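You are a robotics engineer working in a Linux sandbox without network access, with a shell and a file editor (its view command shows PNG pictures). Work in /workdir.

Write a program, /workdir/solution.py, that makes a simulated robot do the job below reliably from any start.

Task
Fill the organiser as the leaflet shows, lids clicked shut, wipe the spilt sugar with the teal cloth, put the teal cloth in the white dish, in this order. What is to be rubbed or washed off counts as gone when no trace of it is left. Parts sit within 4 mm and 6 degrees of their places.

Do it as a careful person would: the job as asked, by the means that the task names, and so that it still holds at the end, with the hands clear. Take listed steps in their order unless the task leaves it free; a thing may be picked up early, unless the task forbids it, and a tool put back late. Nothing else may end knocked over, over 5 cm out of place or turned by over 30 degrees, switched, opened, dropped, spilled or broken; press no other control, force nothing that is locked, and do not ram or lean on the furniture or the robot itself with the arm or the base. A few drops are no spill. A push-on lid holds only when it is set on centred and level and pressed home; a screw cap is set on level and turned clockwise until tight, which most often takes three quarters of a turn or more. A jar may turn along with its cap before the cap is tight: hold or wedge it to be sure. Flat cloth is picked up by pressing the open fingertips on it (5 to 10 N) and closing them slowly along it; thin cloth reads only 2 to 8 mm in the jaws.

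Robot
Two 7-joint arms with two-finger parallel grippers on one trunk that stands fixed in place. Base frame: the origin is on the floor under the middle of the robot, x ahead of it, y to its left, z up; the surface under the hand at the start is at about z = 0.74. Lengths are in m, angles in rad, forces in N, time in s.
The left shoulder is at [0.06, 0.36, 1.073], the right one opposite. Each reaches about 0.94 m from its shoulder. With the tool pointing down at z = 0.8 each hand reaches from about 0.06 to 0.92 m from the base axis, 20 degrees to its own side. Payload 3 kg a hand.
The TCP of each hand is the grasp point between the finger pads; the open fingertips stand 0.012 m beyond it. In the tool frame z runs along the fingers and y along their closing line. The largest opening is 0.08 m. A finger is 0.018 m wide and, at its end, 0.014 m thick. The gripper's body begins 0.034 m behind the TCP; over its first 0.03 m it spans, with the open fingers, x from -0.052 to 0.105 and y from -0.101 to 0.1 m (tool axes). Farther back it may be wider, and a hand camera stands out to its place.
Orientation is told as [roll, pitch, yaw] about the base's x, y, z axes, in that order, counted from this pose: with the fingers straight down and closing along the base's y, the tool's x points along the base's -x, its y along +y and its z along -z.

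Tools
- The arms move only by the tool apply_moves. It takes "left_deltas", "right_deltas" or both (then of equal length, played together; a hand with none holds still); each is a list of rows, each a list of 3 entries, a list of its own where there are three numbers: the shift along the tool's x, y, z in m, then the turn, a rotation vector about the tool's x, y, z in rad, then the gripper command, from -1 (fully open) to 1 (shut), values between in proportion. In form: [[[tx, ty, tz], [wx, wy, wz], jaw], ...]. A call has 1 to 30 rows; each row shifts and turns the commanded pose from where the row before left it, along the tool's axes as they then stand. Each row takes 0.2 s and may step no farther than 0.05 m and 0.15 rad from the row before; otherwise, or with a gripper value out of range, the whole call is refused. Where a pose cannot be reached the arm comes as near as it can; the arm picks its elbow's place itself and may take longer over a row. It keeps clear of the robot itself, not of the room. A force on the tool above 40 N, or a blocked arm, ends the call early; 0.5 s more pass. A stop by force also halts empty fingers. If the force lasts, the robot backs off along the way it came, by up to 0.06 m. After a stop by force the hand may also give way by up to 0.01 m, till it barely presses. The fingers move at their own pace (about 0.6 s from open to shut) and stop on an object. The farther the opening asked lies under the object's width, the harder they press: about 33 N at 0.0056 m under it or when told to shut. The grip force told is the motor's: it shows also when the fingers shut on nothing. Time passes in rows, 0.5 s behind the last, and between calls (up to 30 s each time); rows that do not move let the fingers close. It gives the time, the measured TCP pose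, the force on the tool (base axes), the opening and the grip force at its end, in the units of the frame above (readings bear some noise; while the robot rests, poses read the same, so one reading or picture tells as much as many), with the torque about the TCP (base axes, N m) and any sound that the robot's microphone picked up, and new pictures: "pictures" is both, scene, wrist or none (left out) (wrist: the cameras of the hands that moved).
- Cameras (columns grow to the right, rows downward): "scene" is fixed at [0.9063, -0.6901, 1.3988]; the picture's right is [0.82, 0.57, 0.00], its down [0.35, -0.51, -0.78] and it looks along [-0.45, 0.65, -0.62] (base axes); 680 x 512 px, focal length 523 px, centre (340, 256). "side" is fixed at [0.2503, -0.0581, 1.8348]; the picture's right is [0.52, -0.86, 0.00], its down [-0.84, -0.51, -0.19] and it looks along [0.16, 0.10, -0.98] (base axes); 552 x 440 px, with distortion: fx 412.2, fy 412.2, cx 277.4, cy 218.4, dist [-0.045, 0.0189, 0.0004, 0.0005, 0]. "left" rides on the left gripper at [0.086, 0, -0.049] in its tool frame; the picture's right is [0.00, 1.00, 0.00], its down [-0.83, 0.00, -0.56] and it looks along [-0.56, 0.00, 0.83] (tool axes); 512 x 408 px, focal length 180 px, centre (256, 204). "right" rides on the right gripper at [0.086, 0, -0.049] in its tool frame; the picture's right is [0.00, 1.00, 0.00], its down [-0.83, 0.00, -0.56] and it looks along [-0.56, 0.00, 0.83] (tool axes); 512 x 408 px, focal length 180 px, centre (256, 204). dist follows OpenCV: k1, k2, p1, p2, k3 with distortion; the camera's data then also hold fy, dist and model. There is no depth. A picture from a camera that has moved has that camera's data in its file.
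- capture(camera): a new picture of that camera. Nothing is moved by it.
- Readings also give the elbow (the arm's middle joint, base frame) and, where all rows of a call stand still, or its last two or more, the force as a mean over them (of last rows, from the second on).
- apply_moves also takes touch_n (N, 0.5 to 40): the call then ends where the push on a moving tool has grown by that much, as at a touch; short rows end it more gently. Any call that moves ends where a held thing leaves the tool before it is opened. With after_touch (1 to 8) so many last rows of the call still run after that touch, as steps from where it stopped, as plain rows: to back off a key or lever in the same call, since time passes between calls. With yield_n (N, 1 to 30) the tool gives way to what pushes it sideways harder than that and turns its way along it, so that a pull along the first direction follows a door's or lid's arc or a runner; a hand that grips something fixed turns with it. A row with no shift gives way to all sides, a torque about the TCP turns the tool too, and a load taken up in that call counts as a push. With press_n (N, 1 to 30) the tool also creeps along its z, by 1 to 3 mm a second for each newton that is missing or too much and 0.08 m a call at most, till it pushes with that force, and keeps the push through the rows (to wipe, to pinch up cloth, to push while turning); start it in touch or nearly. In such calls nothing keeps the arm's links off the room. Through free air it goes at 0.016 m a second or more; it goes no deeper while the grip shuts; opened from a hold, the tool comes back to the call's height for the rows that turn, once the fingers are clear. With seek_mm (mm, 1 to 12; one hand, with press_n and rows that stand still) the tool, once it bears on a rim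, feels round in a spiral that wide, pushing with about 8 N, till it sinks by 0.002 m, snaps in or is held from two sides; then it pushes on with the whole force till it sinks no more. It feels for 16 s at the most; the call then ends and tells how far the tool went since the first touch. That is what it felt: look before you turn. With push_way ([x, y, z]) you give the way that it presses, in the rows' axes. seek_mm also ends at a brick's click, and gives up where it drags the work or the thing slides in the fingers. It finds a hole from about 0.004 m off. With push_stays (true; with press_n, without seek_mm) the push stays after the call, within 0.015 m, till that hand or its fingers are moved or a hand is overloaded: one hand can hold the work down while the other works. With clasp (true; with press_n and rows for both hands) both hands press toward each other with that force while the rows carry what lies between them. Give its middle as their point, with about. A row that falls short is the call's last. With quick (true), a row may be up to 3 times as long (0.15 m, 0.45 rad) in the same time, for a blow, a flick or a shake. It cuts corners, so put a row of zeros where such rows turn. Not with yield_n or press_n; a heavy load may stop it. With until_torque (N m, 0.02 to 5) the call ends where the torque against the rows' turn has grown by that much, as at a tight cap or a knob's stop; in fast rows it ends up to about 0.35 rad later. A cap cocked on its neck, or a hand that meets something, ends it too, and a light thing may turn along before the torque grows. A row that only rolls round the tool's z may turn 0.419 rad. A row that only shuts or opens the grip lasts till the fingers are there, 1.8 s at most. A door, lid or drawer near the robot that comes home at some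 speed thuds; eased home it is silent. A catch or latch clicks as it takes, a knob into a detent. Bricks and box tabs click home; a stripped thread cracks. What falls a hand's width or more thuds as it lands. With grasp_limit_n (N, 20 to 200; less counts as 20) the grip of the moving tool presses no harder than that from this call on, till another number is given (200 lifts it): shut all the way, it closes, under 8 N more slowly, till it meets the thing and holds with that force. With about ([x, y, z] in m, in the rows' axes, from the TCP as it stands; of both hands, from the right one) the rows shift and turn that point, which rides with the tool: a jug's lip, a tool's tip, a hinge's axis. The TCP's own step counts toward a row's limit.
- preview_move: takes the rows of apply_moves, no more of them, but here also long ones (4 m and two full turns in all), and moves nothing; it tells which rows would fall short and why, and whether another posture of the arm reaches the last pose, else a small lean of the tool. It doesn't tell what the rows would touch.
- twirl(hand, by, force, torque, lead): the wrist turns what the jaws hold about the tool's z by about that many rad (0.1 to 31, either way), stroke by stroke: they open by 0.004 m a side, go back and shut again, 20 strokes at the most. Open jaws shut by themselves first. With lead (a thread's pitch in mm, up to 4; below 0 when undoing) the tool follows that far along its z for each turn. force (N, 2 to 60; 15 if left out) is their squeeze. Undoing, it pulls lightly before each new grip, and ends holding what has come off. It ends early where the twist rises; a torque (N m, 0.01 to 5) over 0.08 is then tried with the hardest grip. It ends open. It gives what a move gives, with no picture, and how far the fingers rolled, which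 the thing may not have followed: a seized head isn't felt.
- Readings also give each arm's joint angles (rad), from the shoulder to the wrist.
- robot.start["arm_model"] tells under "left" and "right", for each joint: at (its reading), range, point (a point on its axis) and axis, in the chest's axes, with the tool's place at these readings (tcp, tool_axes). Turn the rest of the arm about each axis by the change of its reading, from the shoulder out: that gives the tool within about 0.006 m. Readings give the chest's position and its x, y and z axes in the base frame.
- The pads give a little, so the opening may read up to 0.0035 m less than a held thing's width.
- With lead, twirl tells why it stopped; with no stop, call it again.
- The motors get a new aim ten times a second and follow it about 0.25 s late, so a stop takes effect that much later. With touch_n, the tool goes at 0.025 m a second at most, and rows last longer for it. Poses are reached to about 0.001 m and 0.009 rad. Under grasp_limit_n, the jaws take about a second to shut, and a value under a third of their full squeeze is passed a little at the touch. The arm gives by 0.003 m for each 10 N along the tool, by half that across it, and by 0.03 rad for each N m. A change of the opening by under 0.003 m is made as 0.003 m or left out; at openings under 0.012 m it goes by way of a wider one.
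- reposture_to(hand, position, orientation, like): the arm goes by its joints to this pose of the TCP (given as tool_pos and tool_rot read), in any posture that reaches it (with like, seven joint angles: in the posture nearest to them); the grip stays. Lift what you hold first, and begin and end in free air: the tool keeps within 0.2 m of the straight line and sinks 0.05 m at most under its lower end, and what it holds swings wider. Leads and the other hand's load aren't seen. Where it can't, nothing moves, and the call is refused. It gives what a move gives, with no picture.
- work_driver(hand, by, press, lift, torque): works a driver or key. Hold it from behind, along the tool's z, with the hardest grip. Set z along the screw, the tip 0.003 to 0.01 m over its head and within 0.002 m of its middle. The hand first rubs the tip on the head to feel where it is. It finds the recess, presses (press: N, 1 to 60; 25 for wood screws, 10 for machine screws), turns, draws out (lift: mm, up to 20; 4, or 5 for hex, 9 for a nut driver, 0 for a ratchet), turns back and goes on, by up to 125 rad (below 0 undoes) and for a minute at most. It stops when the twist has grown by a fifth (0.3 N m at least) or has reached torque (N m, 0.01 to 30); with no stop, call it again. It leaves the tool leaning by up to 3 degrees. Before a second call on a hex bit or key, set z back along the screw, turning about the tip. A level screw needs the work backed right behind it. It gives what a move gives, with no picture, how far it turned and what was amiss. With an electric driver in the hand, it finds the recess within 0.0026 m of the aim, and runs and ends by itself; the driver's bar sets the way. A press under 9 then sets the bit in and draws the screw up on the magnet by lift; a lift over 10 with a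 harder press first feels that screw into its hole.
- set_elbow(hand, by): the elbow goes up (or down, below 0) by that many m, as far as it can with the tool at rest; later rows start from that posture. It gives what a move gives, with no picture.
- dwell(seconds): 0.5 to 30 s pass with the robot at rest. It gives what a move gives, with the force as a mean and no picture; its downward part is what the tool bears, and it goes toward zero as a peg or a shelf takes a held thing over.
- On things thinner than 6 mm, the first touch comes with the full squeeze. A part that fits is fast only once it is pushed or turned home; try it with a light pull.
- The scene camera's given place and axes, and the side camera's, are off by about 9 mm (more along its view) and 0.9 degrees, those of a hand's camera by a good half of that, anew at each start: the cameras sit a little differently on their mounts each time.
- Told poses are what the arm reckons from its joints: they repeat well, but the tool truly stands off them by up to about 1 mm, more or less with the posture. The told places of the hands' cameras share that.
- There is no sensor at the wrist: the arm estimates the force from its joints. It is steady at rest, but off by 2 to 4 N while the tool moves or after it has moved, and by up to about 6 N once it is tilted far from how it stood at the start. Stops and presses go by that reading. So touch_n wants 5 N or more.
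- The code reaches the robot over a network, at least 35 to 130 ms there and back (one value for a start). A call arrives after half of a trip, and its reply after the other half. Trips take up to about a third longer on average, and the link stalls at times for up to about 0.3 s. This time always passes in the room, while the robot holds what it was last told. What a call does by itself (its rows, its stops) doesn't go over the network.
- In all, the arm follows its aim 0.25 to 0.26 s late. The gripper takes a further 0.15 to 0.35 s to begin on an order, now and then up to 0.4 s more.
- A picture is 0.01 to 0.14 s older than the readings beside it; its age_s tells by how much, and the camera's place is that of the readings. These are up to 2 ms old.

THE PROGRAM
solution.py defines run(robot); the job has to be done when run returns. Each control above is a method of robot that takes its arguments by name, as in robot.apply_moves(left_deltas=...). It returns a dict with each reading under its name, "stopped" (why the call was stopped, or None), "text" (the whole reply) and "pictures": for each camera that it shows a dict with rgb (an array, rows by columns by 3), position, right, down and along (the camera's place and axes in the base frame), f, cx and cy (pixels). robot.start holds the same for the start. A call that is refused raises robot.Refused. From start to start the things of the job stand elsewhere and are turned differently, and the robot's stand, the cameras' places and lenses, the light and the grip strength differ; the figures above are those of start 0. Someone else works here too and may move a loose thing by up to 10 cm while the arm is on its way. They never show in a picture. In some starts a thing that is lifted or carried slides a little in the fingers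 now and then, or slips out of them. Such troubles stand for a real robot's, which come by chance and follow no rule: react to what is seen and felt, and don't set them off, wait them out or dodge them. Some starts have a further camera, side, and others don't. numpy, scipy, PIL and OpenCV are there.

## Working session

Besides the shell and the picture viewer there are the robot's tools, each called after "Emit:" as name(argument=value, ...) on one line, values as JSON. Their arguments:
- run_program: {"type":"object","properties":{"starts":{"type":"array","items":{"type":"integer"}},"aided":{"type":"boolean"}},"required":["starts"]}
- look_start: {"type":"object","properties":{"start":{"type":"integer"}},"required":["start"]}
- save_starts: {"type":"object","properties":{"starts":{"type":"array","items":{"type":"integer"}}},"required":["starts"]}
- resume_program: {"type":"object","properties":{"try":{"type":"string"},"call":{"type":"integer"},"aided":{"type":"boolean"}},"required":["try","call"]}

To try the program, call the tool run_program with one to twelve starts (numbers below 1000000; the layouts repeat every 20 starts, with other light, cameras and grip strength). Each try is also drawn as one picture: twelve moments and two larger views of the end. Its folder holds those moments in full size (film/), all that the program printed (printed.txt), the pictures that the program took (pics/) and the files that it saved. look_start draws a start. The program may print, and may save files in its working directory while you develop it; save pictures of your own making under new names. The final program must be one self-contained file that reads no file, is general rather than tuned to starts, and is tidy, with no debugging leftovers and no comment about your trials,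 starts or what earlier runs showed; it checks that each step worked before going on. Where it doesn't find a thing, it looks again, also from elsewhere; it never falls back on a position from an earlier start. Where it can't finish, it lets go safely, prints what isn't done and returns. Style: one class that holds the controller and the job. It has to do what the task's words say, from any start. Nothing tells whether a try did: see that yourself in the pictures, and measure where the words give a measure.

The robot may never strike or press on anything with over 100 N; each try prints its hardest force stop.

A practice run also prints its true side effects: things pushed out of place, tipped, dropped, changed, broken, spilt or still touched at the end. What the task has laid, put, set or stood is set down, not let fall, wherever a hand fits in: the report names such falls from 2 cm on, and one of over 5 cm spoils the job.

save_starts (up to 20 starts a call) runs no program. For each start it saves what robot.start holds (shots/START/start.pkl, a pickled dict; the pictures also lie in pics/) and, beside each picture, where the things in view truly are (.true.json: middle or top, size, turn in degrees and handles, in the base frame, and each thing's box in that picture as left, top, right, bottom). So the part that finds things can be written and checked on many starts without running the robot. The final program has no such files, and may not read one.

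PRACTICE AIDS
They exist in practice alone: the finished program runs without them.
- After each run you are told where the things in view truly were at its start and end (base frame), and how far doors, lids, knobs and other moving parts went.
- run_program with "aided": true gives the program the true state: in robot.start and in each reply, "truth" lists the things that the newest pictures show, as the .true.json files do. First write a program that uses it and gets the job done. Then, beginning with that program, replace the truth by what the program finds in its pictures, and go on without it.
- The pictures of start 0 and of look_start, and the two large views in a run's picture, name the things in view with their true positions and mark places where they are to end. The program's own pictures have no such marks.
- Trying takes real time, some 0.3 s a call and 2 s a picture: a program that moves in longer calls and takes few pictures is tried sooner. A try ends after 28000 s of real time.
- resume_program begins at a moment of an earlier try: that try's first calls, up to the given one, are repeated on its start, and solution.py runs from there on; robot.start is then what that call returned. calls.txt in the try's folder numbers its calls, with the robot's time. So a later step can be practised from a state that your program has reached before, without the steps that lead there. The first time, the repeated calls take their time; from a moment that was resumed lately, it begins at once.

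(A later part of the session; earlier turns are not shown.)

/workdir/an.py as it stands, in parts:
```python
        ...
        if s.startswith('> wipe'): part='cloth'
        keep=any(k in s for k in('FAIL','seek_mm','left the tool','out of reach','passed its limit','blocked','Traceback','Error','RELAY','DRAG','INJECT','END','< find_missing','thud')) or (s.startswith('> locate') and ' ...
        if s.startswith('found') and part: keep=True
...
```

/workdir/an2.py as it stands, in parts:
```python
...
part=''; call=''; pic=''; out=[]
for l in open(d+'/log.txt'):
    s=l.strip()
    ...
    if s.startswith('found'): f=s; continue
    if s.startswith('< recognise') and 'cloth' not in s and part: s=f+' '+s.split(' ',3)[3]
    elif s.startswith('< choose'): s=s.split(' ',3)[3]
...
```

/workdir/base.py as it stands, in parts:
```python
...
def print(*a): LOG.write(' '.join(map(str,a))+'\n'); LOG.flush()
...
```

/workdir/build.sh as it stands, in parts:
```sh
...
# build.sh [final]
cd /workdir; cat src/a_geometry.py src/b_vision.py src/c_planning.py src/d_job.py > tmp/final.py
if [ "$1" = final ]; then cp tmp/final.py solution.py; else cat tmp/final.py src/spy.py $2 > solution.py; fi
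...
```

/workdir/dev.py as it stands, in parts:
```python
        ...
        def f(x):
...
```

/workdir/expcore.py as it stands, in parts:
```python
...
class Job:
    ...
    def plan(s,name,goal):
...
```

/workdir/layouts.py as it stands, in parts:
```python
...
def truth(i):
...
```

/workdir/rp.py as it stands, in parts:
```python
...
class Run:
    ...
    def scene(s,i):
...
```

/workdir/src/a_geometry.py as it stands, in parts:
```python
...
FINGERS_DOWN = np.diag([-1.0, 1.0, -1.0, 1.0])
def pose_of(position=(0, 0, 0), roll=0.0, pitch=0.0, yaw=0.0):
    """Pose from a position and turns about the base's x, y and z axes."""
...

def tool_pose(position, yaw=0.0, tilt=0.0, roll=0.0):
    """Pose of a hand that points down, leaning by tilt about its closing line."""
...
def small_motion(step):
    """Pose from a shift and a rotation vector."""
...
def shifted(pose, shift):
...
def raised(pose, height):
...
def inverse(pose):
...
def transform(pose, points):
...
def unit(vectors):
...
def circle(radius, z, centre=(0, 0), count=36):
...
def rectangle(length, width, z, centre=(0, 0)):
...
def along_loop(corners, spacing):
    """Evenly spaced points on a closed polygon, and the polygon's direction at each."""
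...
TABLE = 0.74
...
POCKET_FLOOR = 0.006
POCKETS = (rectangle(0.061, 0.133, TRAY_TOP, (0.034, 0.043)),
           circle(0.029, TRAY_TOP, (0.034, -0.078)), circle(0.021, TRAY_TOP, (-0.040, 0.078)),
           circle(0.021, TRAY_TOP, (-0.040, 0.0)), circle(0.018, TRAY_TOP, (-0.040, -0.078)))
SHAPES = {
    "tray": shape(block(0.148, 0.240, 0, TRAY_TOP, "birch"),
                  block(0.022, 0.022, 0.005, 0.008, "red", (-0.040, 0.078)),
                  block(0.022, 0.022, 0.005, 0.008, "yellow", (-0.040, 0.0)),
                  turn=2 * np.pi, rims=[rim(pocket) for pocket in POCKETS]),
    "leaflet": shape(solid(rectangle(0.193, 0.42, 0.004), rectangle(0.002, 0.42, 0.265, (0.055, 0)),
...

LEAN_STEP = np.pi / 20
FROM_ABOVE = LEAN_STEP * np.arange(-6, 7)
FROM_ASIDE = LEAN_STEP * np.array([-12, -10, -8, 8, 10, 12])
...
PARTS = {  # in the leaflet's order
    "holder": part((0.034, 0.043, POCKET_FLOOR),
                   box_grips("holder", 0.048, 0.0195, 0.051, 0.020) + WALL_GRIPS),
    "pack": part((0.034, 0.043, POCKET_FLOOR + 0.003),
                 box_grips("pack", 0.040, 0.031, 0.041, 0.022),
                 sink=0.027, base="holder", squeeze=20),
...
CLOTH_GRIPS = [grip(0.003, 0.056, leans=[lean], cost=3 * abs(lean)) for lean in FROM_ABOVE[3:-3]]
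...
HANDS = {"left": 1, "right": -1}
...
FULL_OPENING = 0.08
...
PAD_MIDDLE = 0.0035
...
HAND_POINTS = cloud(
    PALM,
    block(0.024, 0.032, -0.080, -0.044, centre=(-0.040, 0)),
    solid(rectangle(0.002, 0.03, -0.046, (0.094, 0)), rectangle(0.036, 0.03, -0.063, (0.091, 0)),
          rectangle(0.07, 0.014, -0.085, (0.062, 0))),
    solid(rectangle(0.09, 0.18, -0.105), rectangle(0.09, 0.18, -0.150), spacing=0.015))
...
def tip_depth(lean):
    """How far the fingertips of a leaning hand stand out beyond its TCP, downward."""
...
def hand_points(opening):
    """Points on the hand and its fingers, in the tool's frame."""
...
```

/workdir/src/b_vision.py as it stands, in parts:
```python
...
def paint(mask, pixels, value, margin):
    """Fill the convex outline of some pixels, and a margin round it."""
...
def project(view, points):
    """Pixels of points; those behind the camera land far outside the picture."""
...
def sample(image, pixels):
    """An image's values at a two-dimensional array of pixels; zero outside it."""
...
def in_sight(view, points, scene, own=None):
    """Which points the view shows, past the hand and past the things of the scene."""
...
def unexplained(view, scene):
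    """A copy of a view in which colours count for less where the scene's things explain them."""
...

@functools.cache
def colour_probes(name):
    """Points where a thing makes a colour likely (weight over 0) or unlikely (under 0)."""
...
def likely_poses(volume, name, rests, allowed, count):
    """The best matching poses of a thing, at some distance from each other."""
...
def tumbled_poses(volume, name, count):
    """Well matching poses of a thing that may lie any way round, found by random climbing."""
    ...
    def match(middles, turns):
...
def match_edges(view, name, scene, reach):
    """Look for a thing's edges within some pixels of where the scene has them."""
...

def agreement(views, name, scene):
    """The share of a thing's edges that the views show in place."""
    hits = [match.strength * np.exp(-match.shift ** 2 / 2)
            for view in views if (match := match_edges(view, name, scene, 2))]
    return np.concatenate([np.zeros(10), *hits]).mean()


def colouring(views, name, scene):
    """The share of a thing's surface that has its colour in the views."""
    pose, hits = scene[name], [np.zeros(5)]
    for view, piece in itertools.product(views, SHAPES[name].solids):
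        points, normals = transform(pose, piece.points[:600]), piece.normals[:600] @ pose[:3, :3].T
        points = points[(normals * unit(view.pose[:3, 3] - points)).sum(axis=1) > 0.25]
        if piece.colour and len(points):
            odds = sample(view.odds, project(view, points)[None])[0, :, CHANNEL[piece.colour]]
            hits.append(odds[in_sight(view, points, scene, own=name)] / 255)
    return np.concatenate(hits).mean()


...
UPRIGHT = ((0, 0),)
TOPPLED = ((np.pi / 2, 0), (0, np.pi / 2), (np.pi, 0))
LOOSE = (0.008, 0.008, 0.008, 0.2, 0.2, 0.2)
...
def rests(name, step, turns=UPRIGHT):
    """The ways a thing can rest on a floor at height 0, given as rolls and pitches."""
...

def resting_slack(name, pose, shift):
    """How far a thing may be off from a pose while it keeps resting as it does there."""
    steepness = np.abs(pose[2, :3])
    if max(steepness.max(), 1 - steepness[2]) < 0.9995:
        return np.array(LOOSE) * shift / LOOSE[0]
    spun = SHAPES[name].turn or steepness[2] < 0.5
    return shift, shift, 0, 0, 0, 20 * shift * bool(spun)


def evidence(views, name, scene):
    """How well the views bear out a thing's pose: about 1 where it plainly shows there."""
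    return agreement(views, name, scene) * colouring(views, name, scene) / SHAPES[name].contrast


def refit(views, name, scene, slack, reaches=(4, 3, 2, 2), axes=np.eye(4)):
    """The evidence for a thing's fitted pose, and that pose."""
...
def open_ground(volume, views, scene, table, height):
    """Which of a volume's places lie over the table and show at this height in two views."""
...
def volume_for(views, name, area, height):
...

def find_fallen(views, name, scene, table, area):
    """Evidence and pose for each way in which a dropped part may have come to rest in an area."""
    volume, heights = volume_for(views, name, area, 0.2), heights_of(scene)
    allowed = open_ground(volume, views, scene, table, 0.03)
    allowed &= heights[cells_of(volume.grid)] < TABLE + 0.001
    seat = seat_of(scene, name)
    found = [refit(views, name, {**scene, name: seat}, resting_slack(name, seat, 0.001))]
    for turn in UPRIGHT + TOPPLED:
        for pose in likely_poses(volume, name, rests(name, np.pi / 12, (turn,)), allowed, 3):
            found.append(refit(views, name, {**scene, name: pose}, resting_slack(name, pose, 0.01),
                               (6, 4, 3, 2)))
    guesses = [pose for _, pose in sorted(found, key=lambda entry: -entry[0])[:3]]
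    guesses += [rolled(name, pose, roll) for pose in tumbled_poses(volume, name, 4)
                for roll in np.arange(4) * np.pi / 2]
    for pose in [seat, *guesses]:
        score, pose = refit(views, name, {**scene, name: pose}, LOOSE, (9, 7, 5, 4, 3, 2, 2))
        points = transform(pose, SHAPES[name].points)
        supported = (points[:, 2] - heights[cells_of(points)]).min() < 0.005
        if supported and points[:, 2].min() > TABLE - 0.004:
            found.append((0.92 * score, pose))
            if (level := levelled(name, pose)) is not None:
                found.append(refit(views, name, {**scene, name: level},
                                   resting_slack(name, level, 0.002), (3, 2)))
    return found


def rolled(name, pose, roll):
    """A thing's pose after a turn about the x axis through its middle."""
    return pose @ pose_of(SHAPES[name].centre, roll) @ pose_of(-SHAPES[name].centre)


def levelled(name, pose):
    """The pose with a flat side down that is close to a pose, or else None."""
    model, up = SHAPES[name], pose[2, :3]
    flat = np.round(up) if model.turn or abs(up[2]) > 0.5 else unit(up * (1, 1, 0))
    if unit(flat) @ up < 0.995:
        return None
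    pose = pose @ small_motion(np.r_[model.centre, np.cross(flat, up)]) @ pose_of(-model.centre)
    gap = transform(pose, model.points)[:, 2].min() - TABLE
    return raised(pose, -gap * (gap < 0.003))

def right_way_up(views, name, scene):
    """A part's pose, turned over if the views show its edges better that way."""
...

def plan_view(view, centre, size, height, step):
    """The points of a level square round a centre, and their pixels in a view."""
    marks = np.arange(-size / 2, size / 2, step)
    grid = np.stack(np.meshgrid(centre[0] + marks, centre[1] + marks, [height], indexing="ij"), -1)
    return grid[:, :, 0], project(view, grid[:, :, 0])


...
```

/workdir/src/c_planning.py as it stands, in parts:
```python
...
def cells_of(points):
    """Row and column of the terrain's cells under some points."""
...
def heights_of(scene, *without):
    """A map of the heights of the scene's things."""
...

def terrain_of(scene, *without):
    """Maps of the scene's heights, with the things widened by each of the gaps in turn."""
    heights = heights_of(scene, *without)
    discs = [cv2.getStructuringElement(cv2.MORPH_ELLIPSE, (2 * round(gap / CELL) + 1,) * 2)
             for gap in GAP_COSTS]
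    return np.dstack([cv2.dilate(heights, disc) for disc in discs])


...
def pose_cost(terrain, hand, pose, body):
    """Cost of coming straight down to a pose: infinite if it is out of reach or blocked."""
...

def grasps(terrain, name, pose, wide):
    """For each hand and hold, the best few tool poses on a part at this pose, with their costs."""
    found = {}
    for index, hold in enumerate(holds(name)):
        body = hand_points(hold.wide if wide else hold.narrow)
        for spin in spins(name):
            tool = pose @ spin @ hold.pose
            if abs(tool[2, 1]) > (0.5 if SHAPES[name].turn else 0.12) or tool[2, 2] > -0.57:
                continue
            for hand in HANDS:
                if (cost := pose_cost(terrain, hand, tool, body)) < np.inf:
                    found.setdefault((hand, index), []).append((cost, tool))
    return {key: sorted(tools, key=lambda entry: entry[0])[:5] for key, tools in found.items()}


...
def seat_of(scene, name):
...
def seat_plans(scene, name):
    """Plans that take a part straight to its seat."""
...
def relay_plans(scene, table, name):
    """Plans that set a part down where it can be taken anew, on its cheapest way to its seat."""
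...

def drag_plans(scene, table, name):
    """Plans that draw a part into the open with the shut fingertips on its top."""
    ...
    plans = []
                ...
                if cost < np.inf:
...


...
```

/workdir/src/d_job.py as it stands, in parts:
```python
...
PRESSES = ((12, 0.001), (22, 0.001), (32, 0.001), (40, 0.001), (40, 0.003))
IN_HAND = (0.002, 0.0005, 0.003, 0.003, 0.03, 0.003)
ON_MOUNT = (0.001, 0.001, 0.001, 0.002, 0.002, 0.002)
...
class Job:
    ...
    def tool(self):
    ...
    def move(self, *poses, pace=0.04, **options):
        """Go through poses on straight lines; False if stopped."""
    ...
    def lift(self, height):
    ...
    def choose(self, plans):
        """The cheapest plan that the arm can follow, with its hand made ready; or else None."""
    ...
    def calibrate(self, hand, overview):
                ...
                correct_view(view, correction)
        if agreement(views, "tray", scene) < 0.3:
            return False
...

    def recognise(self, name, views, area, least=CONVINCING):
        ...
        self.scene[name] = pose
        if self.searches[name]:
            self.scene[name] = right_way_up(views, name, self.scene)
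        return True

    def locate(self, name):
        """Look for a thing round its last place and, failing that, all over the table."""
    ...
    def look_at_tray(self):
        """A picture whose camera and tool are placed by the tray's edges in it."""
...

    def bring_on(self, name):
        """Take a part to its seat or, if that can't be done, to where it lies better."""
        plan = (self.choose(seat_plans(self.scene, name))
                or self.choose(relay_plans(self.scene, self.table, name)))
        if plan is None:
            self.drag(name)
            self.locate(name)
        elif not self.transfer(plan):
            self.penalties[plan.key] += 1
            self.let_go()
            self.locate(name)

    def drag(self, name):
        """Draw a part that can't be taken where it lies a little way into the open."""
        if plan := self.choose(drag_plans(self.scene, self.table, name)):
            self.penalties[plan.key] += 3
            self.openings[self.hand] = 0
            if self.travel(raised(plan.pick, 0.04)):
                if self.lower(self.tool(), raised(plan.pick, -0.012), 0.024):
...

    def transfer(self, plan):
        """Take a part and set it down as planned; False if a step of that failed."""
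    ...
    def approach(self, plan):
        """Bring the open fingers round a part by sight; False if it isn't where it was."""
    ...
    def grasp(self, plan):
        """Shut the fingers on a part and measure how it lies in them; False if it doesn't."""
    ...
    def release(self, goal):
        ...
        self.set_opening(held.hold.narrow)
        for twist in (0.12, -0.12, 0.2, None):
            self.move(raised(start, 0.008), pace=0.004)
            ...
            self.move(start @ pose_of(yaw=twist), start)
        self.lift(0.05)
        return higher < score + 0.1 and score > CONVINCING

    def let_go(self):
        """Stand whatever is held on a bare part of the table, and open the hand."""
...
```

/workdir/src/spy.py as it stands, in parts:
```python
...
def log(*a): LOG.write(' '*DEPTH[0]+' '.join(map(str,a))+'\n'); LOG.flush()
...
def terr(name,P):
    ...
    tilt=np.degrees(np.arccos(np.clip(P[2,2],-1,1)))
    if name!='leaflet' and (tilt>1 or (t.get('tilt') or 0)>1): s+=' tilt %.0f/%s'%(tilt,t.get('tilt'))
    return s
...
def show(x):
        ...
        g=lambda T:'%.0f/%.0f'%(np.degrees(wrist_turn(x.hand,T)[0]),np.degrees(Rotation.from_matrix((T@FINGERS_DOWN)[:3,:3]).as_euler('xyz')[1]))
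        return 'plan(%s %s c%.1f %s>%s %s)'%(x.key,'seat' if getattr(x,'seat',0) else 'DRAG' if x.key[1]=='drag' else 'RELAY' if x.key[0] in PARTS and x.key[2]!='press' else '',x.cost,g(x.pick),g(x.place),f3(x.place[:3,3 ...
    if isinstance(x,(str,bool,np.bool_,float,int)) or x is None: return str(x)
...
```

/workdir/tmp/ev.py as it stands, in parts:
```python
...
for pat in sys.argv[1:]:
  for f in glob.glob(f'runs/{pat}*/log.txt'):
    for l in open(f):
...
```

View /workdir/tmp/a.png

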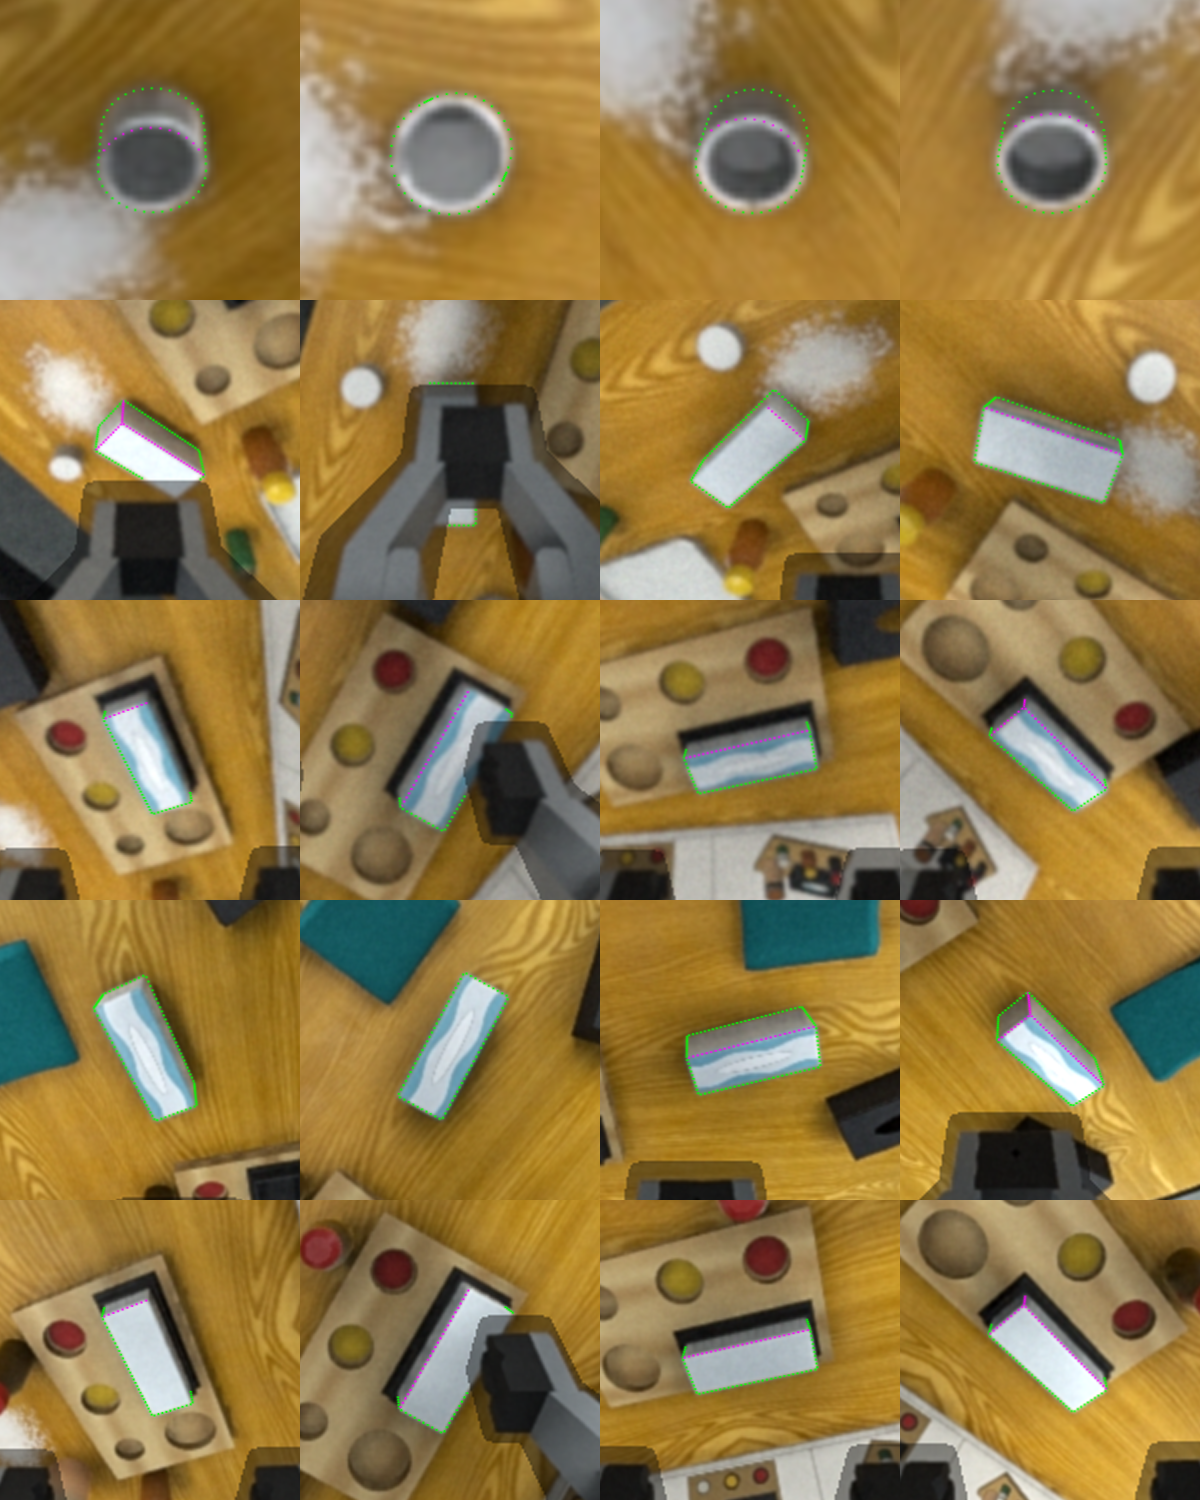

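```bash
cd /workdir && python - <<'E'
p='src/b_vision.py'; s=open(p).read()
old=s[s.index('def agreement('):s.index('def colouring(')]
new='''def edge_hits(views, name, scene):
    """For each sample of a thing's edges in each view, how plainly it shows in place."""
    return np.concatenate([np.zeros(10), *(
        match.strength * np.exp(-match.shift ** 2 / 2)
        for view in views if (match := match_edges(view, name, scene, 2)))])


'''
s=s.replace(old,new)
s=s.replace('''    return agreement(views, name, scene) * colouring(views, name, scene) / SHAPES[name].contrast
''','''    hits = edge_hits(views, name, scene)
    return hits.mean() * colouring(views, name, scene) / SHAPES[name].contrast
''')
old=s[s.index('def find_fallen('):s.index('def plan_view(')]
new='''def find_fallen(views, name, scene, table, area):
    """Evidence and pose for the likeliest way in which a dropped part rests in an area."""
    def fitted(pose, shift, reaches=(3, 2)):
        return refit(views, name, {**scene, name: pose}, resting_slack(name, pose, shift), reaches)

    def best(entries, count):
        entries = [entry for entry in entries if can_rest(name, entry[1], heights, floor)]
        entries = sorted(entries, key=lambda entry: -entry[0])[:10]
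        return sorted(entries, key=lambda entry: -merit(views, name, {**scene, name: entry[1]}))[:count]

    volume, heights, floor = volume_for(views, name, area, 0.2), heights_of(scene), floor_of(scene)
    allowed = open_ground(volume, views, scene, table, 0.03)
    allowed &= heights[cells_of(volume.grid)] < TABLE + 0.001
    seat = seat_of(scene, name)
    found = [fitted(seat, 0.001, (4, 3, 2, 2))]
    for turn in UPRIGHT + TOPPLED:
        found += [fitted(pose, 0.01, (6, 4, 3, 2))
                  for pose in likely_poses(volume, name, rests(name, np.pi / 12, (turn,)), allowed, 3)]
    guesses = [pose for _, pose in sorted(found, key=lambda entry: -entry[0])[:3]]
    guesses += [rolled(name, pose, roll) for pose in tumbled_poses(volume, name, 4)
                for roll in np.arange(4) * np.pi / 2]
    for pose in [seat, *guesses]:
        found.append(refit(views, name, {**scene, name: pose}, LOOSE, (9, 7, 5, 4, 3, 2, 2)))
        if (level := levelled(name, found[-1][1], heights)) is not None:
            found.append(fitted(level, 0.002))
    found = best(found, 3)
    return best(found + [fitted(rolled(name, pose, np.pi), 0.002) for _, pose in found], 1)


def can_rest(name, pose, heights, floor):
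    """Whether a pose is borne by something, leans only on things and keeps out of the floor."""
    points = transform(pose, SHAPES[name].points)
    below = heights[cells_of(points)]
    touching = points[:, 2] < below + 0.004
    propped = (touching & (below > TABLE + 0.001)).any()
    return ((floor[cells_of(points)] - points[:, 2]).max() < 0.004
            and (propped or touching.any() and lies_flat(pose)))


def merit(views, name, scene):
    """How much of what the views show a part's pose explains, and how likely that pose is."""
    explained = (edge_hits(views, name, scene) - 0.2).sum() * colouring(views, name, scene)
    return (explained * (1 + 0.3 * np.tanh(top_likeness(views, name, scene)))
            * (1 + 0.05 * scene[name][2, 2] + 0.08 * lies_flat(scene[name])))


def top_likeness(views, name, scene):
    """Over 0 where the views show a part's top as its top, under 0 where as another face."""
    pose, total = scene[name], 0
    for view in views if name in TOP_MARKS else ():
        middle, border, ratio = TOP_MARKS[name]
        points = transform(pose, np.vstack([middle, border]))
        if (pose[:3, 2] @ unit(view.pose[:3, 3] - points[0]) > 0.3
                and in_sight(view, points, scene, own=name).all()):
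            red = sample(view.image, project(view, points)[None])[0, :, 0] + 1
            total += 4 * np.log(red[:len(middle)].mean() / red[len(middle):].mean() / ratio)
    return total


def rolled(name, pose, roll):
    """A thing's pose after a turn about the x axis through its middle."""
    return pose @ pose_of(SHAPES[name].centre, roll) @ pose_of(-SHAPES[name].centre)


def levelled(name, pose, heights):
    """The pose with a flat side down that is close to a pose, or else None."""
    model, up = SHAPES[name], pose[2, :3]
    flat = np.round(up) if model.turn or abs(up[2]) > 0.5 else unit(up * (1, 1, 0))
    if unit(flat) @ up < 0.99:
        return None
    pose = pose @ small_motion(np.r_[model.centre, np.cross(flat, up)]) @ pose_of(-model.centre)
    points = transform(pose, model.points)
    gap = (points[:, 2] - heights[cells_of(points)]).min()
    return raised(pose, -gap * (abs(gap) < 0.005))


'''
s=s.replace(old,new)
s=s.replace('''def resting_slack(name, pose, shift):
    """How far a thing may be off from a pose while it keeps resting as it does there."""
    steepness = np.abs(pose[2, :3])
    if max(steepness.max(), 1 - steepness[2]) < 0.9995:
        return np.array(LOOSE) * shift / LOOSE[0]
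    spun = SHAPES[name].turn or steepness[2] < 0.5
''','''def lies_flat(pose):
    return max(np.abs(pose[2, :3]).max(), 1 - abs(pose[2, 2])) > 0.9995


def resting_slack(name, pose, shift):
    """How far a thing may be off from a pose while it keeps resting as it does there."""
    if not lies_flat(pose):
        return np.array(LOOSE) * shift / LOOSE[0]
    spun = SHAPES[name].turn or abs(pose[2, 2]) < 0.5
''')
open(p,'w').write(s)

p='src/a_geometry.py'; s=open(p).read()
s=s.replace('''
LEAN_STEP = np.pi / 20''','''TOP_MARKS = {  # a top's middle and border, and the least ratio of their shares of red light
    "pack": (circle(0.004, 0.045) * (10, 1, 1),
             along_loop(rectangle(0.1, 0.033, 0.045), 0.008)[0], 1.15),
    "cap": (circle(0.007, 0.024), circle(0.016, 0.024), 0.85),
}

LEAN_STEP = np.pi / 20''',1)
open(p,'w').write(s)

p='src/c_planning.py'; s=open(p).read()
s=s.replace('''def terrain_of(''','''def floor_of(scene):
    """A map of the heights of the bare tray, with its pockets, and of the table."""
    heights = heights_of({"tray": scene["tray"]})
    for pocket in POCKETS:
        rows, columns = cells_of(transform(scene["tray"], pocket))
        paint(heights, np.column_stack([columns, rows]), TABLE + POCKET_FLOOR, 0)
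    return cv2.erode(heights, np.ones((5, 5)))


def terrain_of(''',1)
open(p,'w').write(s)

p='src/d_job.py'; s=open(p).read()
s=s.replace('''        if self.searches[name]:
            self.scene[name] = right_way_up(views, name, self.scene)
''','')
s=s.replace('if agreement(views, "tray", scene) < 0.3:','if edge_hits(views, "tray", scene).mean() < 0.3:')
open(p,'w').write(s)
E
grep -n "agreement" src/*.py
cat > tmp/ffa.py <<'E'
# ffa.py RUNPAT... : replay every close search of recorded runs against the truth
exec(open('rp.py').read())
import re
only=os.environ.get('ONLY','').split()
for pat in sys.argv[1:]:
  for d in sorted(glob.glob(f'runs/{pat}*')):
    cases=[]; stack=[]
    for l in open(d+'/log.txt'):
        s=l.strip()
        if s.startswith('> look_closely'): stack.append([s.split()[2],[],0])
        if stack and (m:=re.search(r'#\d+ pic (\d+)',s)): stack[-1][1].append(int(m[1]))
        if stack and s.startswith('< recognise') and not stack[-1][2]:
            stack[-1][2]=1
            if stack[-1][0] in PARTS and stack[-1][1]: cases.append((stack[-1][0],list(stack[-1][1])))
        if s.startswith('< look_closely'): stack.pop()
    if not cases: continue
    R=Run(d[5:]); seen=[]
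    for name,idx in cases:
        if only and name not in only: continue
        last=idx[-1]; t=R.pics[last].truth.get(name)
        key=(name,tuple(t['centre']))
        if seen.count(key)>=2: continue
        seen.append(key)
        sc=R.scene(last); sc.pop(name,None); V=[R.view(i) for i in idx]
        c=np.array(t['centre'])[:2]+(0.03,-0.02); area=c+np.array([[-1],[1]])*(SHAPES[name].radius+0.16)
        t0=time.process_time(); U=[unexplained(v,sc) for v in V]; f=find_fallen(U,name,sc,R.table,area); dt=time.process_time()-t0
        tag='%s:%s:%d:%d'%(d[5:].replace('start',''),name,last,len(idx))
        if not f: print(tag,'NONE BAD'); continue
        s,P=f[0]; e=(transform(P,SHAPES[name].centre)-t['centre'])*1000; tilt=np.degrees(np.arccos(np.clip(P[2,2],-1,1)))
        bad=np.abs(e).max()>3 or abs(tilt-t.get('tilt',0))>7
        if bad or s<0.55 or os.environ.get('ALL'): print(tag,'ev %.2f'%s,e.round(1),'tilt %.0f/%s'%(tilt,t.get('tilt')),'top %.1f'%top_likeness(U,name,{**sc,name:P}),'%.1fs'%dt,'BAD'*int(bad),flush=True)
E
(ALL=1 python tmp/ffa.py 025_start0 025_start1 > tmp/o1.txt 2>&1 &  ALL=1 python tmp/ffa.py 025_start[2-9] > tmp/o2.txt 2>&1; wait); cat tmp/o1.txt tmp/o2.txt
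```

```text
025_0:holder:24:4 ev 0.76 [-0.2  0.2 -0.2] tilt 0/0 top 0.0 3.4s 
025_0:holder:28:4 ev 0.75 [ 0.2 -1.3 -0.3] tilt 3/0 top 0.0 3.4s 
025_1:holder:24:4 ev 0.68 [ 1.6  0.2 -0.2] tilt 0/0 top 0.0 3.4s 
025_1:pack:36:4 ev 0.79 [1.1 1.3 0.3] tilt 90/90 top 0.0 2.4s 
025_1:pack:58:4 ev 0.80 [ 0.8  0.5 -1.5] tilt 0/0 top 3.3 1.9s 
025_1:pack:64:4 ev 1.03 [ 1.5 -0.6 -0.7] tilt 0/0 top 3.6 2.1s 
025_1:flask:81:4 ev 0.05 [-171.9  182.1 -162. ] tilt 0/3 top 0.0 3.8s BAD
025_1:flask:93:4 ev 0.03 [  91.2  104.3 -278.2] tilt 78/0 top 0.0 2.7s BAD
025_1:flask:105:4 ev 0.44 [ 0.8 -0.1 -1.9] tilt 89/90 top 0.0 4.0s 
025_1:soy:126:4 ev 1.18 [ 1.1 -0.1 -0.6] tilt 1/0 top 0.0 3.3s 
025_1:vinegar:138:4 ev 1.08 [ 0.6 -0.6 -0.6] tilt 1/0 top 0.0 3.4s 
025_1:cap:157:4 ev 1.02 [-0.2  0.8  1.5] tilt 0/0 top 2.9 2.3s 
025_11:holder:24:4 ev 0.92 [-0.1  0.8 -0. ] tilt 14/14 top 0.0 3.3s 
025_11:holder:28:4 ev 0.89 [0. 1. 0.] tilt 14/14 top 0.0 3.3s 
025_11:holder:79:4 ev 0.86 [ 1.   0.9 -0.2] tilt 1/0 top 0.0 3.7s 
025_11:pack:91:4 ev 1.01 [ 0.9  1.1 -0.2] tilt 0/0 top 4.4 2.0s 
025_11:pack:108:4 ev 1.10 [ 0.1  0.8 -0.5] tilt 180/180 top 0.0 2.3s 
025_11:pot:135:4 ev 1.21 [ 0.4 -0.7 -1.4] tilt 92/90 top 0.0 2.8s 
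025_11:pot:144:4 ev 1.22 [ 0.6 -0.  -0.3] tilt 90/90 top 0.0 3.0s 
025_11:pot:153:4 ev 1.18 [-0.  -0.2 -0.2] tilt 90/90 top 0.0 2.8s 
025_3:holder:24:4 ev 0.70 [ 0.6  1.5 -1.7] tilt 12/13 top 0.0 3.4s 
025_3:holder:28:4 ev 0.69 [ 0.4  1.4 -2.5] tilt 11/13 top 0.0 3.4s 
025_3:holder:44:4 ev 0.83 [ 0.3  0.4 -0.9] tilt 1/0 top 0.0 3.8s 
025_3:soy:71:4 ev 0.74 [-0.8  0.2 -0. ] tilt 90/90 top 0.0 3.0s 
025_3:vinegar:79:4 ev 1.09 [1.5 0.8 0. ] tilt 0/0 top 0.0 2.6s 
025_3:soy:88:4 ev 0.72 [-1.   1.2 -0.1] tilt 90/90 top 0.0 2.8s 
025_3:cap:110:4 ev 1.04 [0.6 0.5 0.7] tilt 1/0 top 4.0 2.0s 
025_6:pack:29:4 ev 0.80 [ 0.3  1.1 -1.1] tilt 131/44 top 0.0 2.0s BAD
025_6:pack:33:4 ev 1.04 [ 0.2  1.5 -0.3] tilt 43/42 top 1.7 2.2s 
025_6:pack:37:4 ev 0.80 [-0.   0.8 -1.6] tilt 134/49 top 0.0 2.0s BAD
025_6:pack:49:4 ev 1.11 [-0.4  2.1 -0.3] tilt 50/51 top 0.9 2.1s 
025_6:pack:53:4 ev 1.07 [ 0.4  0.8 -0.9] tilt 47/47 top 1.1 2.3s 
025_6:pack:61:4 ev 1.10 [ 0.   0.3 -0.8] tilt 50/50 top 1.1 2.3s 
025_6:pack:73:4 ev 0.80 [-0.7  2.7 -0.1] tilt 128/45 top 0.0 2.0s BAD
025_6:pack:85:4 ev 1.03 [ 0.1  1.  -1.4] tilt 45/44 top 1.6 2.1s 
025_6:pack:97:4 ev 0.80 [-0.1  2.2 -0.3] tilt 127/43 top 0.0 1.9s BAD
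025_7:holder:24:4 ev 0.76 [ 0.8 -0.1 -1.5] tilt 24/20 top 0.0 3.5s 
025_7:holder:28:4 ev 0.71 [ 0.7 -0.7 -1.2] tilt 1/0 top 0.0 3.5s 
025_7:pack:40:4 ev 0.96 [-0.5 -0.1  0.3] tilt 0/0 top 4.5 2.4s 
025_7:cover:44:4 ev 0.85 [-0.3  0.1 -1.8] tilt 1/0 top 0.0 2.6s 
025_7:cover:60:4 ev 0.85 [ 0.5 -0.2 -1. ] tilt 9/8 top 0.0 2.6s 
025_7:vinegar:82:4 ev 1.13 [ 1.   0.4 -0.5] tilt 1/0 top 0.0 3.3s 
025_8:holder:24:4 ev 0.80 [-0.6 -1.  -0.5] tilt 2/0 top 0.0 3.7s 
025_8:soy:51:4 ev 0.88 [ 0.1 -0.8 -0.1] tilt 90/90 top 0.0 3.2s 
025_8:soy:64:4 ev 0.81 [0.2 0.2 0. ] tilt 90/90 top 0.0 3.1s 
025_8:vinegar:76:4 ev 1.02 [-0.3 -0.2 -0.1] tilt 90/90 top 0.0 3.2s 
025_9:holder:24:4 ev 0.82 [-0.1 -1.6 -2.1] tilt 7/9 top 0.0 3.3s 
025_9:holder:28:4 ev 0.81 [ 0.2 -1.1 -2.1] tilt 9/9 top 0.0 3.2s 
025_9:holder:38:4 ev 0.91 [-0.2 -0.9 -0.2] tilt 90/90 top 0.0 3.6s 
025_9:soy:65:4 ev 0.84 [ 0.4 -0.3 -0.8] tilt 91/91 top 0.0 3.1s 
025_9:pot:82:4 ev 1.37 [-0.1 -0.1 -0.3] tilt 75/72 top 0.0 2.9s 
025_9:pot:86:4 ev 1.06 [-1.9 -0.5  1.9] tilt 74/81 top 0.0 2.7s 
025_9:pot:90:4 ev 1.18 [-0.2 -0.6 -0.2] tilt 90/90 top 0.0 2.7s 
025_9:pot:102:4 ev 1.28 [-0.5  0.  -0.2] tilt 90/90 top 0.0 2.9s 
025_9:pot:106:4 ev 1.37 [ 0.4  0.3 -0.3] tilt 90/90 top 0.0 3.0s 
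025_9:pot:119:4 ev 1.28 [ 0.  -0.7 -0.2] tilt 90/90 top 0.0 3.0s 
025_9:cap:136:4 ev 0.77 [ 18.5 -27.5 -11. ] tilt 180/122 top 0.0 1.9s BAD
025_9:cap:148:4 ev 0.85 [ 19.3 -26.3 -11. ] tilt 180/122 top 0.0 2.0s BAD
025_9:cap:158:4 ev 0.79 [-0.3  0.2  0. ] tilt 180/180 top 0.0 2.0s 
025_9:cap:168:4 ev 0.79 [-0.1  0.5  0. ] tilt 180/180 top 0.0 2.1s 
025_9:cap:186:4 ev 0.81 [-0.1  0.4  0. ] tilt 180/180 top 0.0 1.9s 
025_9:cap:196:4 ev 0.76 [-0.5 -1.1  0. ] tilt 180/180 top 0.0 1.9s 
025_9:cap:206:4 ev 0.72 [-0.8 -0.1  0. ] tilt 180/180 top 0.0 1.9s 
025_9:cap:216:4 ev 0.71 [-0.4 -0.3  0. ] tilt 180/180 top 0.0 2.0s 
025_9:cap:234:4 ev 0.82 [ 0.4 -1.4 -1. ] tilt 180/175 top 0.0 1.9s 
025_9:cap:244:4 ev 0.71 [-0.7 -0.9  0. ] tilt 180/179 top 0.0 2.1s 
025_9:cap:259:4 ev 0.73 [-0.2 -0.5  0. ] tilt 180/180 top 0.0 2.1s 
025_9:cap:277:4 ev 0.83 [0.1 0.5 0. ] tilt 180/180 top 0.0 2.0s 
```

```bash
cd /workdir && python - <<'E'
p='src/b_vision.py'; s=open(p).read()
old=s[s.index('def find_fallen('):s.index('def can_rest(')]
new='''def find_fallen(views, name, scene, table, area):
    """Evidence and pose for the likeliest way in which a dropped part rests in an area."""
    def fitted(pose, shift, reaches):
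        return refit(views, name, {**scene, name: pose}, resting_slack(name, pose, shift), reaches)

    def loosened(poses):
        for pose in poses:
            yield (fit := refit(views, name, {**scene, name: pose}, LOOSE, (9, 7, 5, 4, 3, 2, 2)))
            if (level := levelled(name, fit[1], heights)) is not None:
                yield fitted(level, 0.002, (3, 2))

    def ranked(fits):
        fits = [fit for fit in fits if can_rest(name, fit[1], heights, floor)]
        fits = sorted(fits, key=lambda fit: -fit[0])[:10]
        return sorted(fits, key=lambda fit: -merit(views, name, {**scene, name: fit[1]}))

    volume, heights, floor = volume_for(views, name, area, 0.2), heights_of(scene), floor_of(scene)
    allowed = open_ground(volume, views, scene, table, 0.03)
    allowed &= heights[cells_of(volume.grid)] < TABLE + 0.001
    seat = seat_of(scene, name)
    fits = [fitted(seat, 0.001, (4, 3, 2, 2))]
    for turn in UPRIGHT + TOPPLED:
        poses = likely_poses(volume, name, rests(name, np.pi / 12, (turn,)), allowed, 3)
        fits += [fitted(pose, 0.01, (6, 4, 3, 2)) for pose in poses]
    guesses = [seat, *(pose for _, pose in sorted(fits, key=lambda fit: -fit[0])[:3])]
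    guesses += [rolled(name, pose, quarters) for pose in tumbled_poses(volume, name, 4)
                for quarters in range(4)]
    fits = ranked([*fits, *loosened(guesses)])[:2]
    twins = [rolled(name, pose, quarters) for _, pose in fits for quarters in (1, 2, 3)]
    return ranked([*fits, *loosened(twins)])[:1]


'''
s=s.replace(old,new)
old=s[s.index('def rolled('):s.index('def levelled(')]
new='''def rolled(name, pose, quarters):
    """A thing's pose after some quarter turns about the x axis through its middle."""
    return pose @ pose_of(SHAPES[name].centre, quarters * np.pi / 2) @ pose_of(-SHAPES[name].centre)


'''
s=s.replace(old,new)
open(p,'w').write(s)

p='src/a_geometry.py'; s=open(p).read()
open(p,'w').write(s)

p='src/c_planning.py'; s=open(p).read()
old=s[s.index('@functools.cache\ndef holds('):s.index('def grasps(')]
new='''def hold_of(pose, width, cost):
    """A tool's pose on a part of some width, with the openings for taking and leaving it."""
    wide = min(FULL_OPENING, width + (0.024 if width > 0.01 else 0.016))
    return SimpleNamespace(pose=pose, width=width, cost=cost, wide=wide,
                           narrow=min(wide, width + 0.012))


@functools.cache
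def holds(name):
    """The tool's poses in a part's frame at which the hand can hold it."""
    surface, found = cKDTree(SHAPES[name].points), []
    for way in PARTS[name].grips if name in PARTS else CLOTH_GRIPS:
        for lean in way.leans:
            pose = tool_pose((way.x, way.y, way.depth + tip_depth(lean)), way.yaw, lean)
            pose = pose_of(roll=-way.roll) @ shifted(pose, -PAD_MIDDLE * pose[:3, 2] * (1, 1, 0))
            if surface.query(transform(pose, HAND_POINTS))[0].min() > 0.004:
                found.append(hold_of(pose, way.width, way.cost))
    return found


'''
s=s.replace(old,new)
new='''def pinch(points, tool):
    """The hold that shutting fingers get on a thing's points, about at a pose; None if poor."""
    local = transform(inverse(tool), points)
    beside = np.abs(local[:, [0, 2]] - (0, PAD_MIDDLE)).max(axis=1) - 0.008
    between = local[beside < 0]
    if len(between) < 4:
        return None
    low, high = between[:, 1].min(), between[:, 1].max()
    bulge = np.ptp(local[beside < 0.004, 1]) - (high - low)
    sides = between[between[:, 1] < low + 0.001], between[between[:, 1] > high - 0.001]
    skew = cKDTree(sides[0][:, [0, 2]]).query(sides[1][:, [0, 2]])[0].min()
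    pose = tool @ pose_of((0, (low + high) / 2, 0))
    hold = hold_of(pose, high - low, 1000 * bulge + 200 * skew)
    if not 0.02 < hold.width < FULL_OPENING - 0.01 or hold.cost > 3:
        return None
    hand = transform(pose, hand_points(hold.wide))
    return hold if cKDTree(points).query(hand)[0].min() > 0.004 else None


def rough_plans(scene, name):
    """Plans that pinch a part anyhow, only to lift it out of where it lies."""
    terrain, model, plans = terrain_of(scene, name), SHAPES[name], []
    points, middle = transform(scene[name], model.points), transform(scene[name], model.centre)
    axis = scene[name][:3, np.ptp(model.points, axis=0).argmax()]
    for index, (share, rise, yaw, lean) in enumerate(itertools.product(
            (0, -0.5, 0.5), (0, 0.004, 0.008, 0.014), np.arange(24) * np.pi / 12, (0, -0.4, 0.4))):
        place = middle + share * model.radius * axis + (0, 0, rise)
        for hand in HANDS if (hold := pinch(points, tool_pose(place, yaw, lean))) else ():
            cost = pose_cost(terrain, hand, hold.pose, hand_points(hold.wide)) + hold.cost
            if cost < np.inf:
                plans.append(SimpleNamespace(name=name, hand=hand, hold=hold, pick=hold.pose,
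                                             place=hold.pose, cost=cost + 2 * abs(share),
                                             key=(name, "rough", index)))
    return plans


'''
s=s.replace('def drag_plans(',new+'def drag_plans(',1)
open(p,'w').write(s)

p='src/d_job.py'; s=open(p).read()
old=s[s.index('    def bring_on('):s.index('    def drag(')]
new='''    def bring_on(self, name):
        """Take a part to its seat or, if that can't be done, to where it lies better."""
        if plan := (self.choose(seat_plans(self.scene, name))
                    or self.choose(relay_plans(self.scene, self.table, name))):
            if self.transfer(plan):
                return
            self.penalties[plan.key] += 1
        elif self.penalties[name] % 3 < 2 and (plan := self.choose(rough_plans(self.scene, name))):
            self.penalties.update({name: 1, plan.key: 2})
            if self.approach(plan):
                self.grasp(plan)
        else:
            self.penalties[name] += 1
            self.drag(name)
        self.let_go()
        self.locate(name)

'''
s=s.replace(old,new)
old=s[s.index('        for twist in (0.12'):s.index('        self.lift(0.05)\n        return higher')]
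new='''        for twist, push in SHAKES:
            self.move(raised(start, 0.008), pace=0.004)
            view = self.look_at_tray()
            slack = resting_slack(name, goal, 0.001)
            score, self.scene[name] = refit([view], name, {**self.scene, name: goal}, slack)
            higher = max(refit([view], name, {**self.scene, name: raised(goal, height)}, slack)[0]
                         for height in (0.008, 0.012, 0.017, 0.025, 0.033))
            if higher < score + 0.1:
                break
            self.move(raised(start, -push), pace=0.002, touch_n=35)
            self.move(self.tool() @ pose_of(yaw=twist), start)
'''
s=s.replace(old,new)
s=s.replace('IN_HAND = (','SHAKES = ((0.12, 0), (-0.12, 0.004), (0.2, 0.012), (-0.2, 0.012), (0.2, 0.012), (-0.2, 0.012))\nIN_HAND = (',1)
open(p,'w').write(s)
E
sed -i "s/'DRAG' if x.key\[1\]=='drag' else/'DRAG' if x.key[1]=='drag' else 'ROUGH' if x.key[1]=='rough' else/" src/spy.py; sed -i "s/'DRAG','INJECT'/'DRAG','ROUGH','INJECT'/" an.py
cat > tmp/rg.py <<'E'
exec(open('rp.py').read())
for arg in sys.argv[1:]:
    run,name,last=arg.split(':'); last=int(last)
    R=Run(run.replace('_','_start')); sc=R.scene(last); sc.pop(name,None); V=[R.view(i) for i in range(last-3,last+1)]; t=R.pics[last].truth[name]
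    c=np.array(t['centre'])[:2]+(0.03,-0.02); area=c+np.array([[-1],[1]])*(SHAPES[name].radius+0.16)
    s,P=find_fallen([unexplained(v,sc) for v in V],name,sc,R.table,area)[0]; sc[name]=P
    print(arg,'ev %.2f'%s,'tilt %.0f/%s'%(np.degrees(np.arccos(P[2,2])),t.get('tilt')),t['centre'],'seat',len(seat_plans(sc,name)),'relay',len(relay_plans(sc,R.table,name)))
    t0=time.process_time(); pl=sorted(rough_plans(sc,name),key=lambda p:p.cost); print('  rough',len(pl),'%.1fs'%(time.process_time()-t0))
    for p in pl[:3]: print('    ',p.hand,'c %.2f h %.2f w %.4f'%(p.cost,p.hold.cost,p.hold.width),(p.pick[:3,3]-t['centre'])*1000,np.degrees(Rotation.from_matrix((p.pick@FINGERS_DOWN)[:3,:3]).as_euler('xyz')))
E
python tmp/rg.py 025_6:pack:29 025_6:pack:37 025_6:pack:73 025_9:pot:82 025_9:pot:86 025_9:pot:90 025_9:pot:102 025_7:holder:24 025_11:holder:24 025_11:pack:108 025_9:cap:158
```

```text
025_6:pack:29 ev 1.03 tilt 45/44 [0.757, -0.081, 0.785] seat 0 relay 0
  rough 15 0.4s
     right c 0.75 h 0.73 w 0.0605 [-0.08  1.3   8.04] [ 0.  0. 90.]
     right c 1.55 h 0.73 w 0.0605 [-0.08  1.3   4.04] [ 0.  0. 90.]
     right c 1.75 h 0.73 w 0.0605 [ -0.02 -30.42   7.87] [ 0.  0. 90.]
025_6:pack:37 ev 1.04 tilt 49/49 [0.756, -0.08, 0.785] seat 0 relay 0
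  rough 22 0.4s
     right c 0.32 h 0.30 w 0.0606 [-0.31  1.04  7.11] [ 0.  0. 90.]
     right c 1.12 h 0.30 w 0.0606 [-0.31  1.04 -0.89] [ 0.  0. 90.]
     right c 1.12 h 0.30 w 0.0606 [-0.31  1.04  3.11] [ 0.  0. 90.]
025_6:pack:73 ev 1.11 tilt 44/45 [0.755, -0.08, 0.785] seat 0 relay 0
  rough 13 0.4s
     right c 0.83 h 0.81 w 0.0605 [-0.69  2.35  7.9 ] [ 0.  0. 90.]
     right c 1.63 h 0.81 w 0.0605 [-0.69  2.35  3.9 ] [ 0.  0. 90.]
     right c 1.83 h 0.81 w 0.0605 [ -0.79 -29.37   8.16] [ 0.  0. 90.]
025_9:pot:82 ev 1.37 tilt 75/72 [0.626, -0.089, 0.774] seat 0 relay 0
  rough 20 1.9s
     left c 3.57 h 0.17 w 0.0661 [-3.19 -2.59  3.41] [  0.   -22.92  30.  ]
     left c 3.57 h 0.17 w 0.0661 [-3.19 -2.59  9.41] [  0.   -22.92  30.  ]
     left c 3.94 h 1.59 w 0.0654 [ 0.57 -0.79  3.66] [   0.     22.92 -135.  ]
025_9:pot:86 ev 1.06 tilt 74/81 [0.626, -0.091, 0.774] seat 0 relay 0
  rough 41 1.7s
     left c 2.50 h 0.10 w 0.0661 [-1.64 -1.03  1.89] [  0.   -22.92  30.  ]
     left c 2.50 h 0.10 w 0.0661 [-1.64 -1.03  5.89] [  0.   -22.92  30.  ]
     left c 2.67 h 0.28 w 0.0661 [-1.64 -1.03  9.89] [  0.   -22.92  30.  ]
025_9:pot:90 ev 1.18 tilt 90/90 [0.62, -0.079, 0.775] seat 0 relay 0
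  rough 32 1.6s
     left c 3.41 h 0.05 w 0.0661 [-4.8  -4.03  3.78] [   0.     22.92 -150.  ]
     left c 3.41 h 0.05 w 0.0661 [-4.8  -4.03  7.78] [   0.     22.92 -150.  ]
     left c 3.45 h 0.05 w 0.0661 [-4.8  -4.03  3.78] [  0.   -22.92  30.  ]
025_9:pot:102 ev 1.28 tilt 90/90 [0.614, -0.078, 0.775] seat 0 relay 0
  rough 74 1.9s
     left c 1.32 h 0.18 w 0.0661 [ 0.05 -0.58  3.76] [   0.     22.92 -135.  ]
     left c 1.32 h 0.18 w 0.0661 [ 0.05 -0.58  7.76] [   0.     22.92 -135.  ]
     left c 1.47 h 0.18 w 0.0661 [ 0.05 -0.58  3.76] [  0.   -22.92  45.  ]
025_7:holder:24 ev 0.76 tilt 24/20 [0.743, 0.147, 0.764] seat 33 relay 2478
  rough 22 0.7s
     left c 1.11 h 0.86 w 0.0629 [-0.75 -1.    6.47] [  0.   0. -60.]
     left c 1.66 h 0.86 w 0.0629 [-0.75 -1.   -1.53] [  0.   0. -60.]
     left c 1.66 h 0.86 w 0.0629 [-0.75 -1.    2.47] [  0.   0. -60.]
025_11:holder:24 ev 0.92 tilt 14/14 [0.712, 0.056, 0.771] seat 113 relay 2869
  rough 54 0.8s
     left c 0.75 h 0.72 w 0.0600 [0.15 0.71 4.  ] [   0.    0. -105.]
     left c 0.77 h 0.74 w 0.0597 [0.01 0.75 8.  ] [   0.    0. -105.]
     right c 1.04 h 0.74 w 0.0594 [0.01 0.75 8.  ] [ -0.   -22.92  75.  ]
025_11:pack:108 ev 1.10 tilt 180/180 [0.704, -0.03, 0.773] seat 0 relay 118
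  rough 56 0.4s
     left c 2.16 h 0.15 w 0.0405 [0.08 0.82 7.52] [  0.   0. -90.]
     left c 2.16 h 0.15 w 0.0405 [ 0.08  0.82 13.52] [  0.   0. -90.]
     right c 2.16 h 0.15 w 0.0405 [0.08 0.82 3.52] [ 0.  0. 90.]
025_9:cap:158 ev 0.79 tilt 180/180 [0.479, 0.021, 0.752] seat 0 relay 0
  rough 862 2.1s
     right c 0.03 h 0.03 w 0.0349 [-0.25  0.21  8.  ] [ 0.  0. 90.]
     right c 0.03 h 0.03 w 0.0349 [-0.25  0.21 14.  ] [ 0.  0. 90.]
     right c 0.03 h 0.03 w 0.0349 [-0.25  0.21  4.  ] [ 0.  0. 90.]
```

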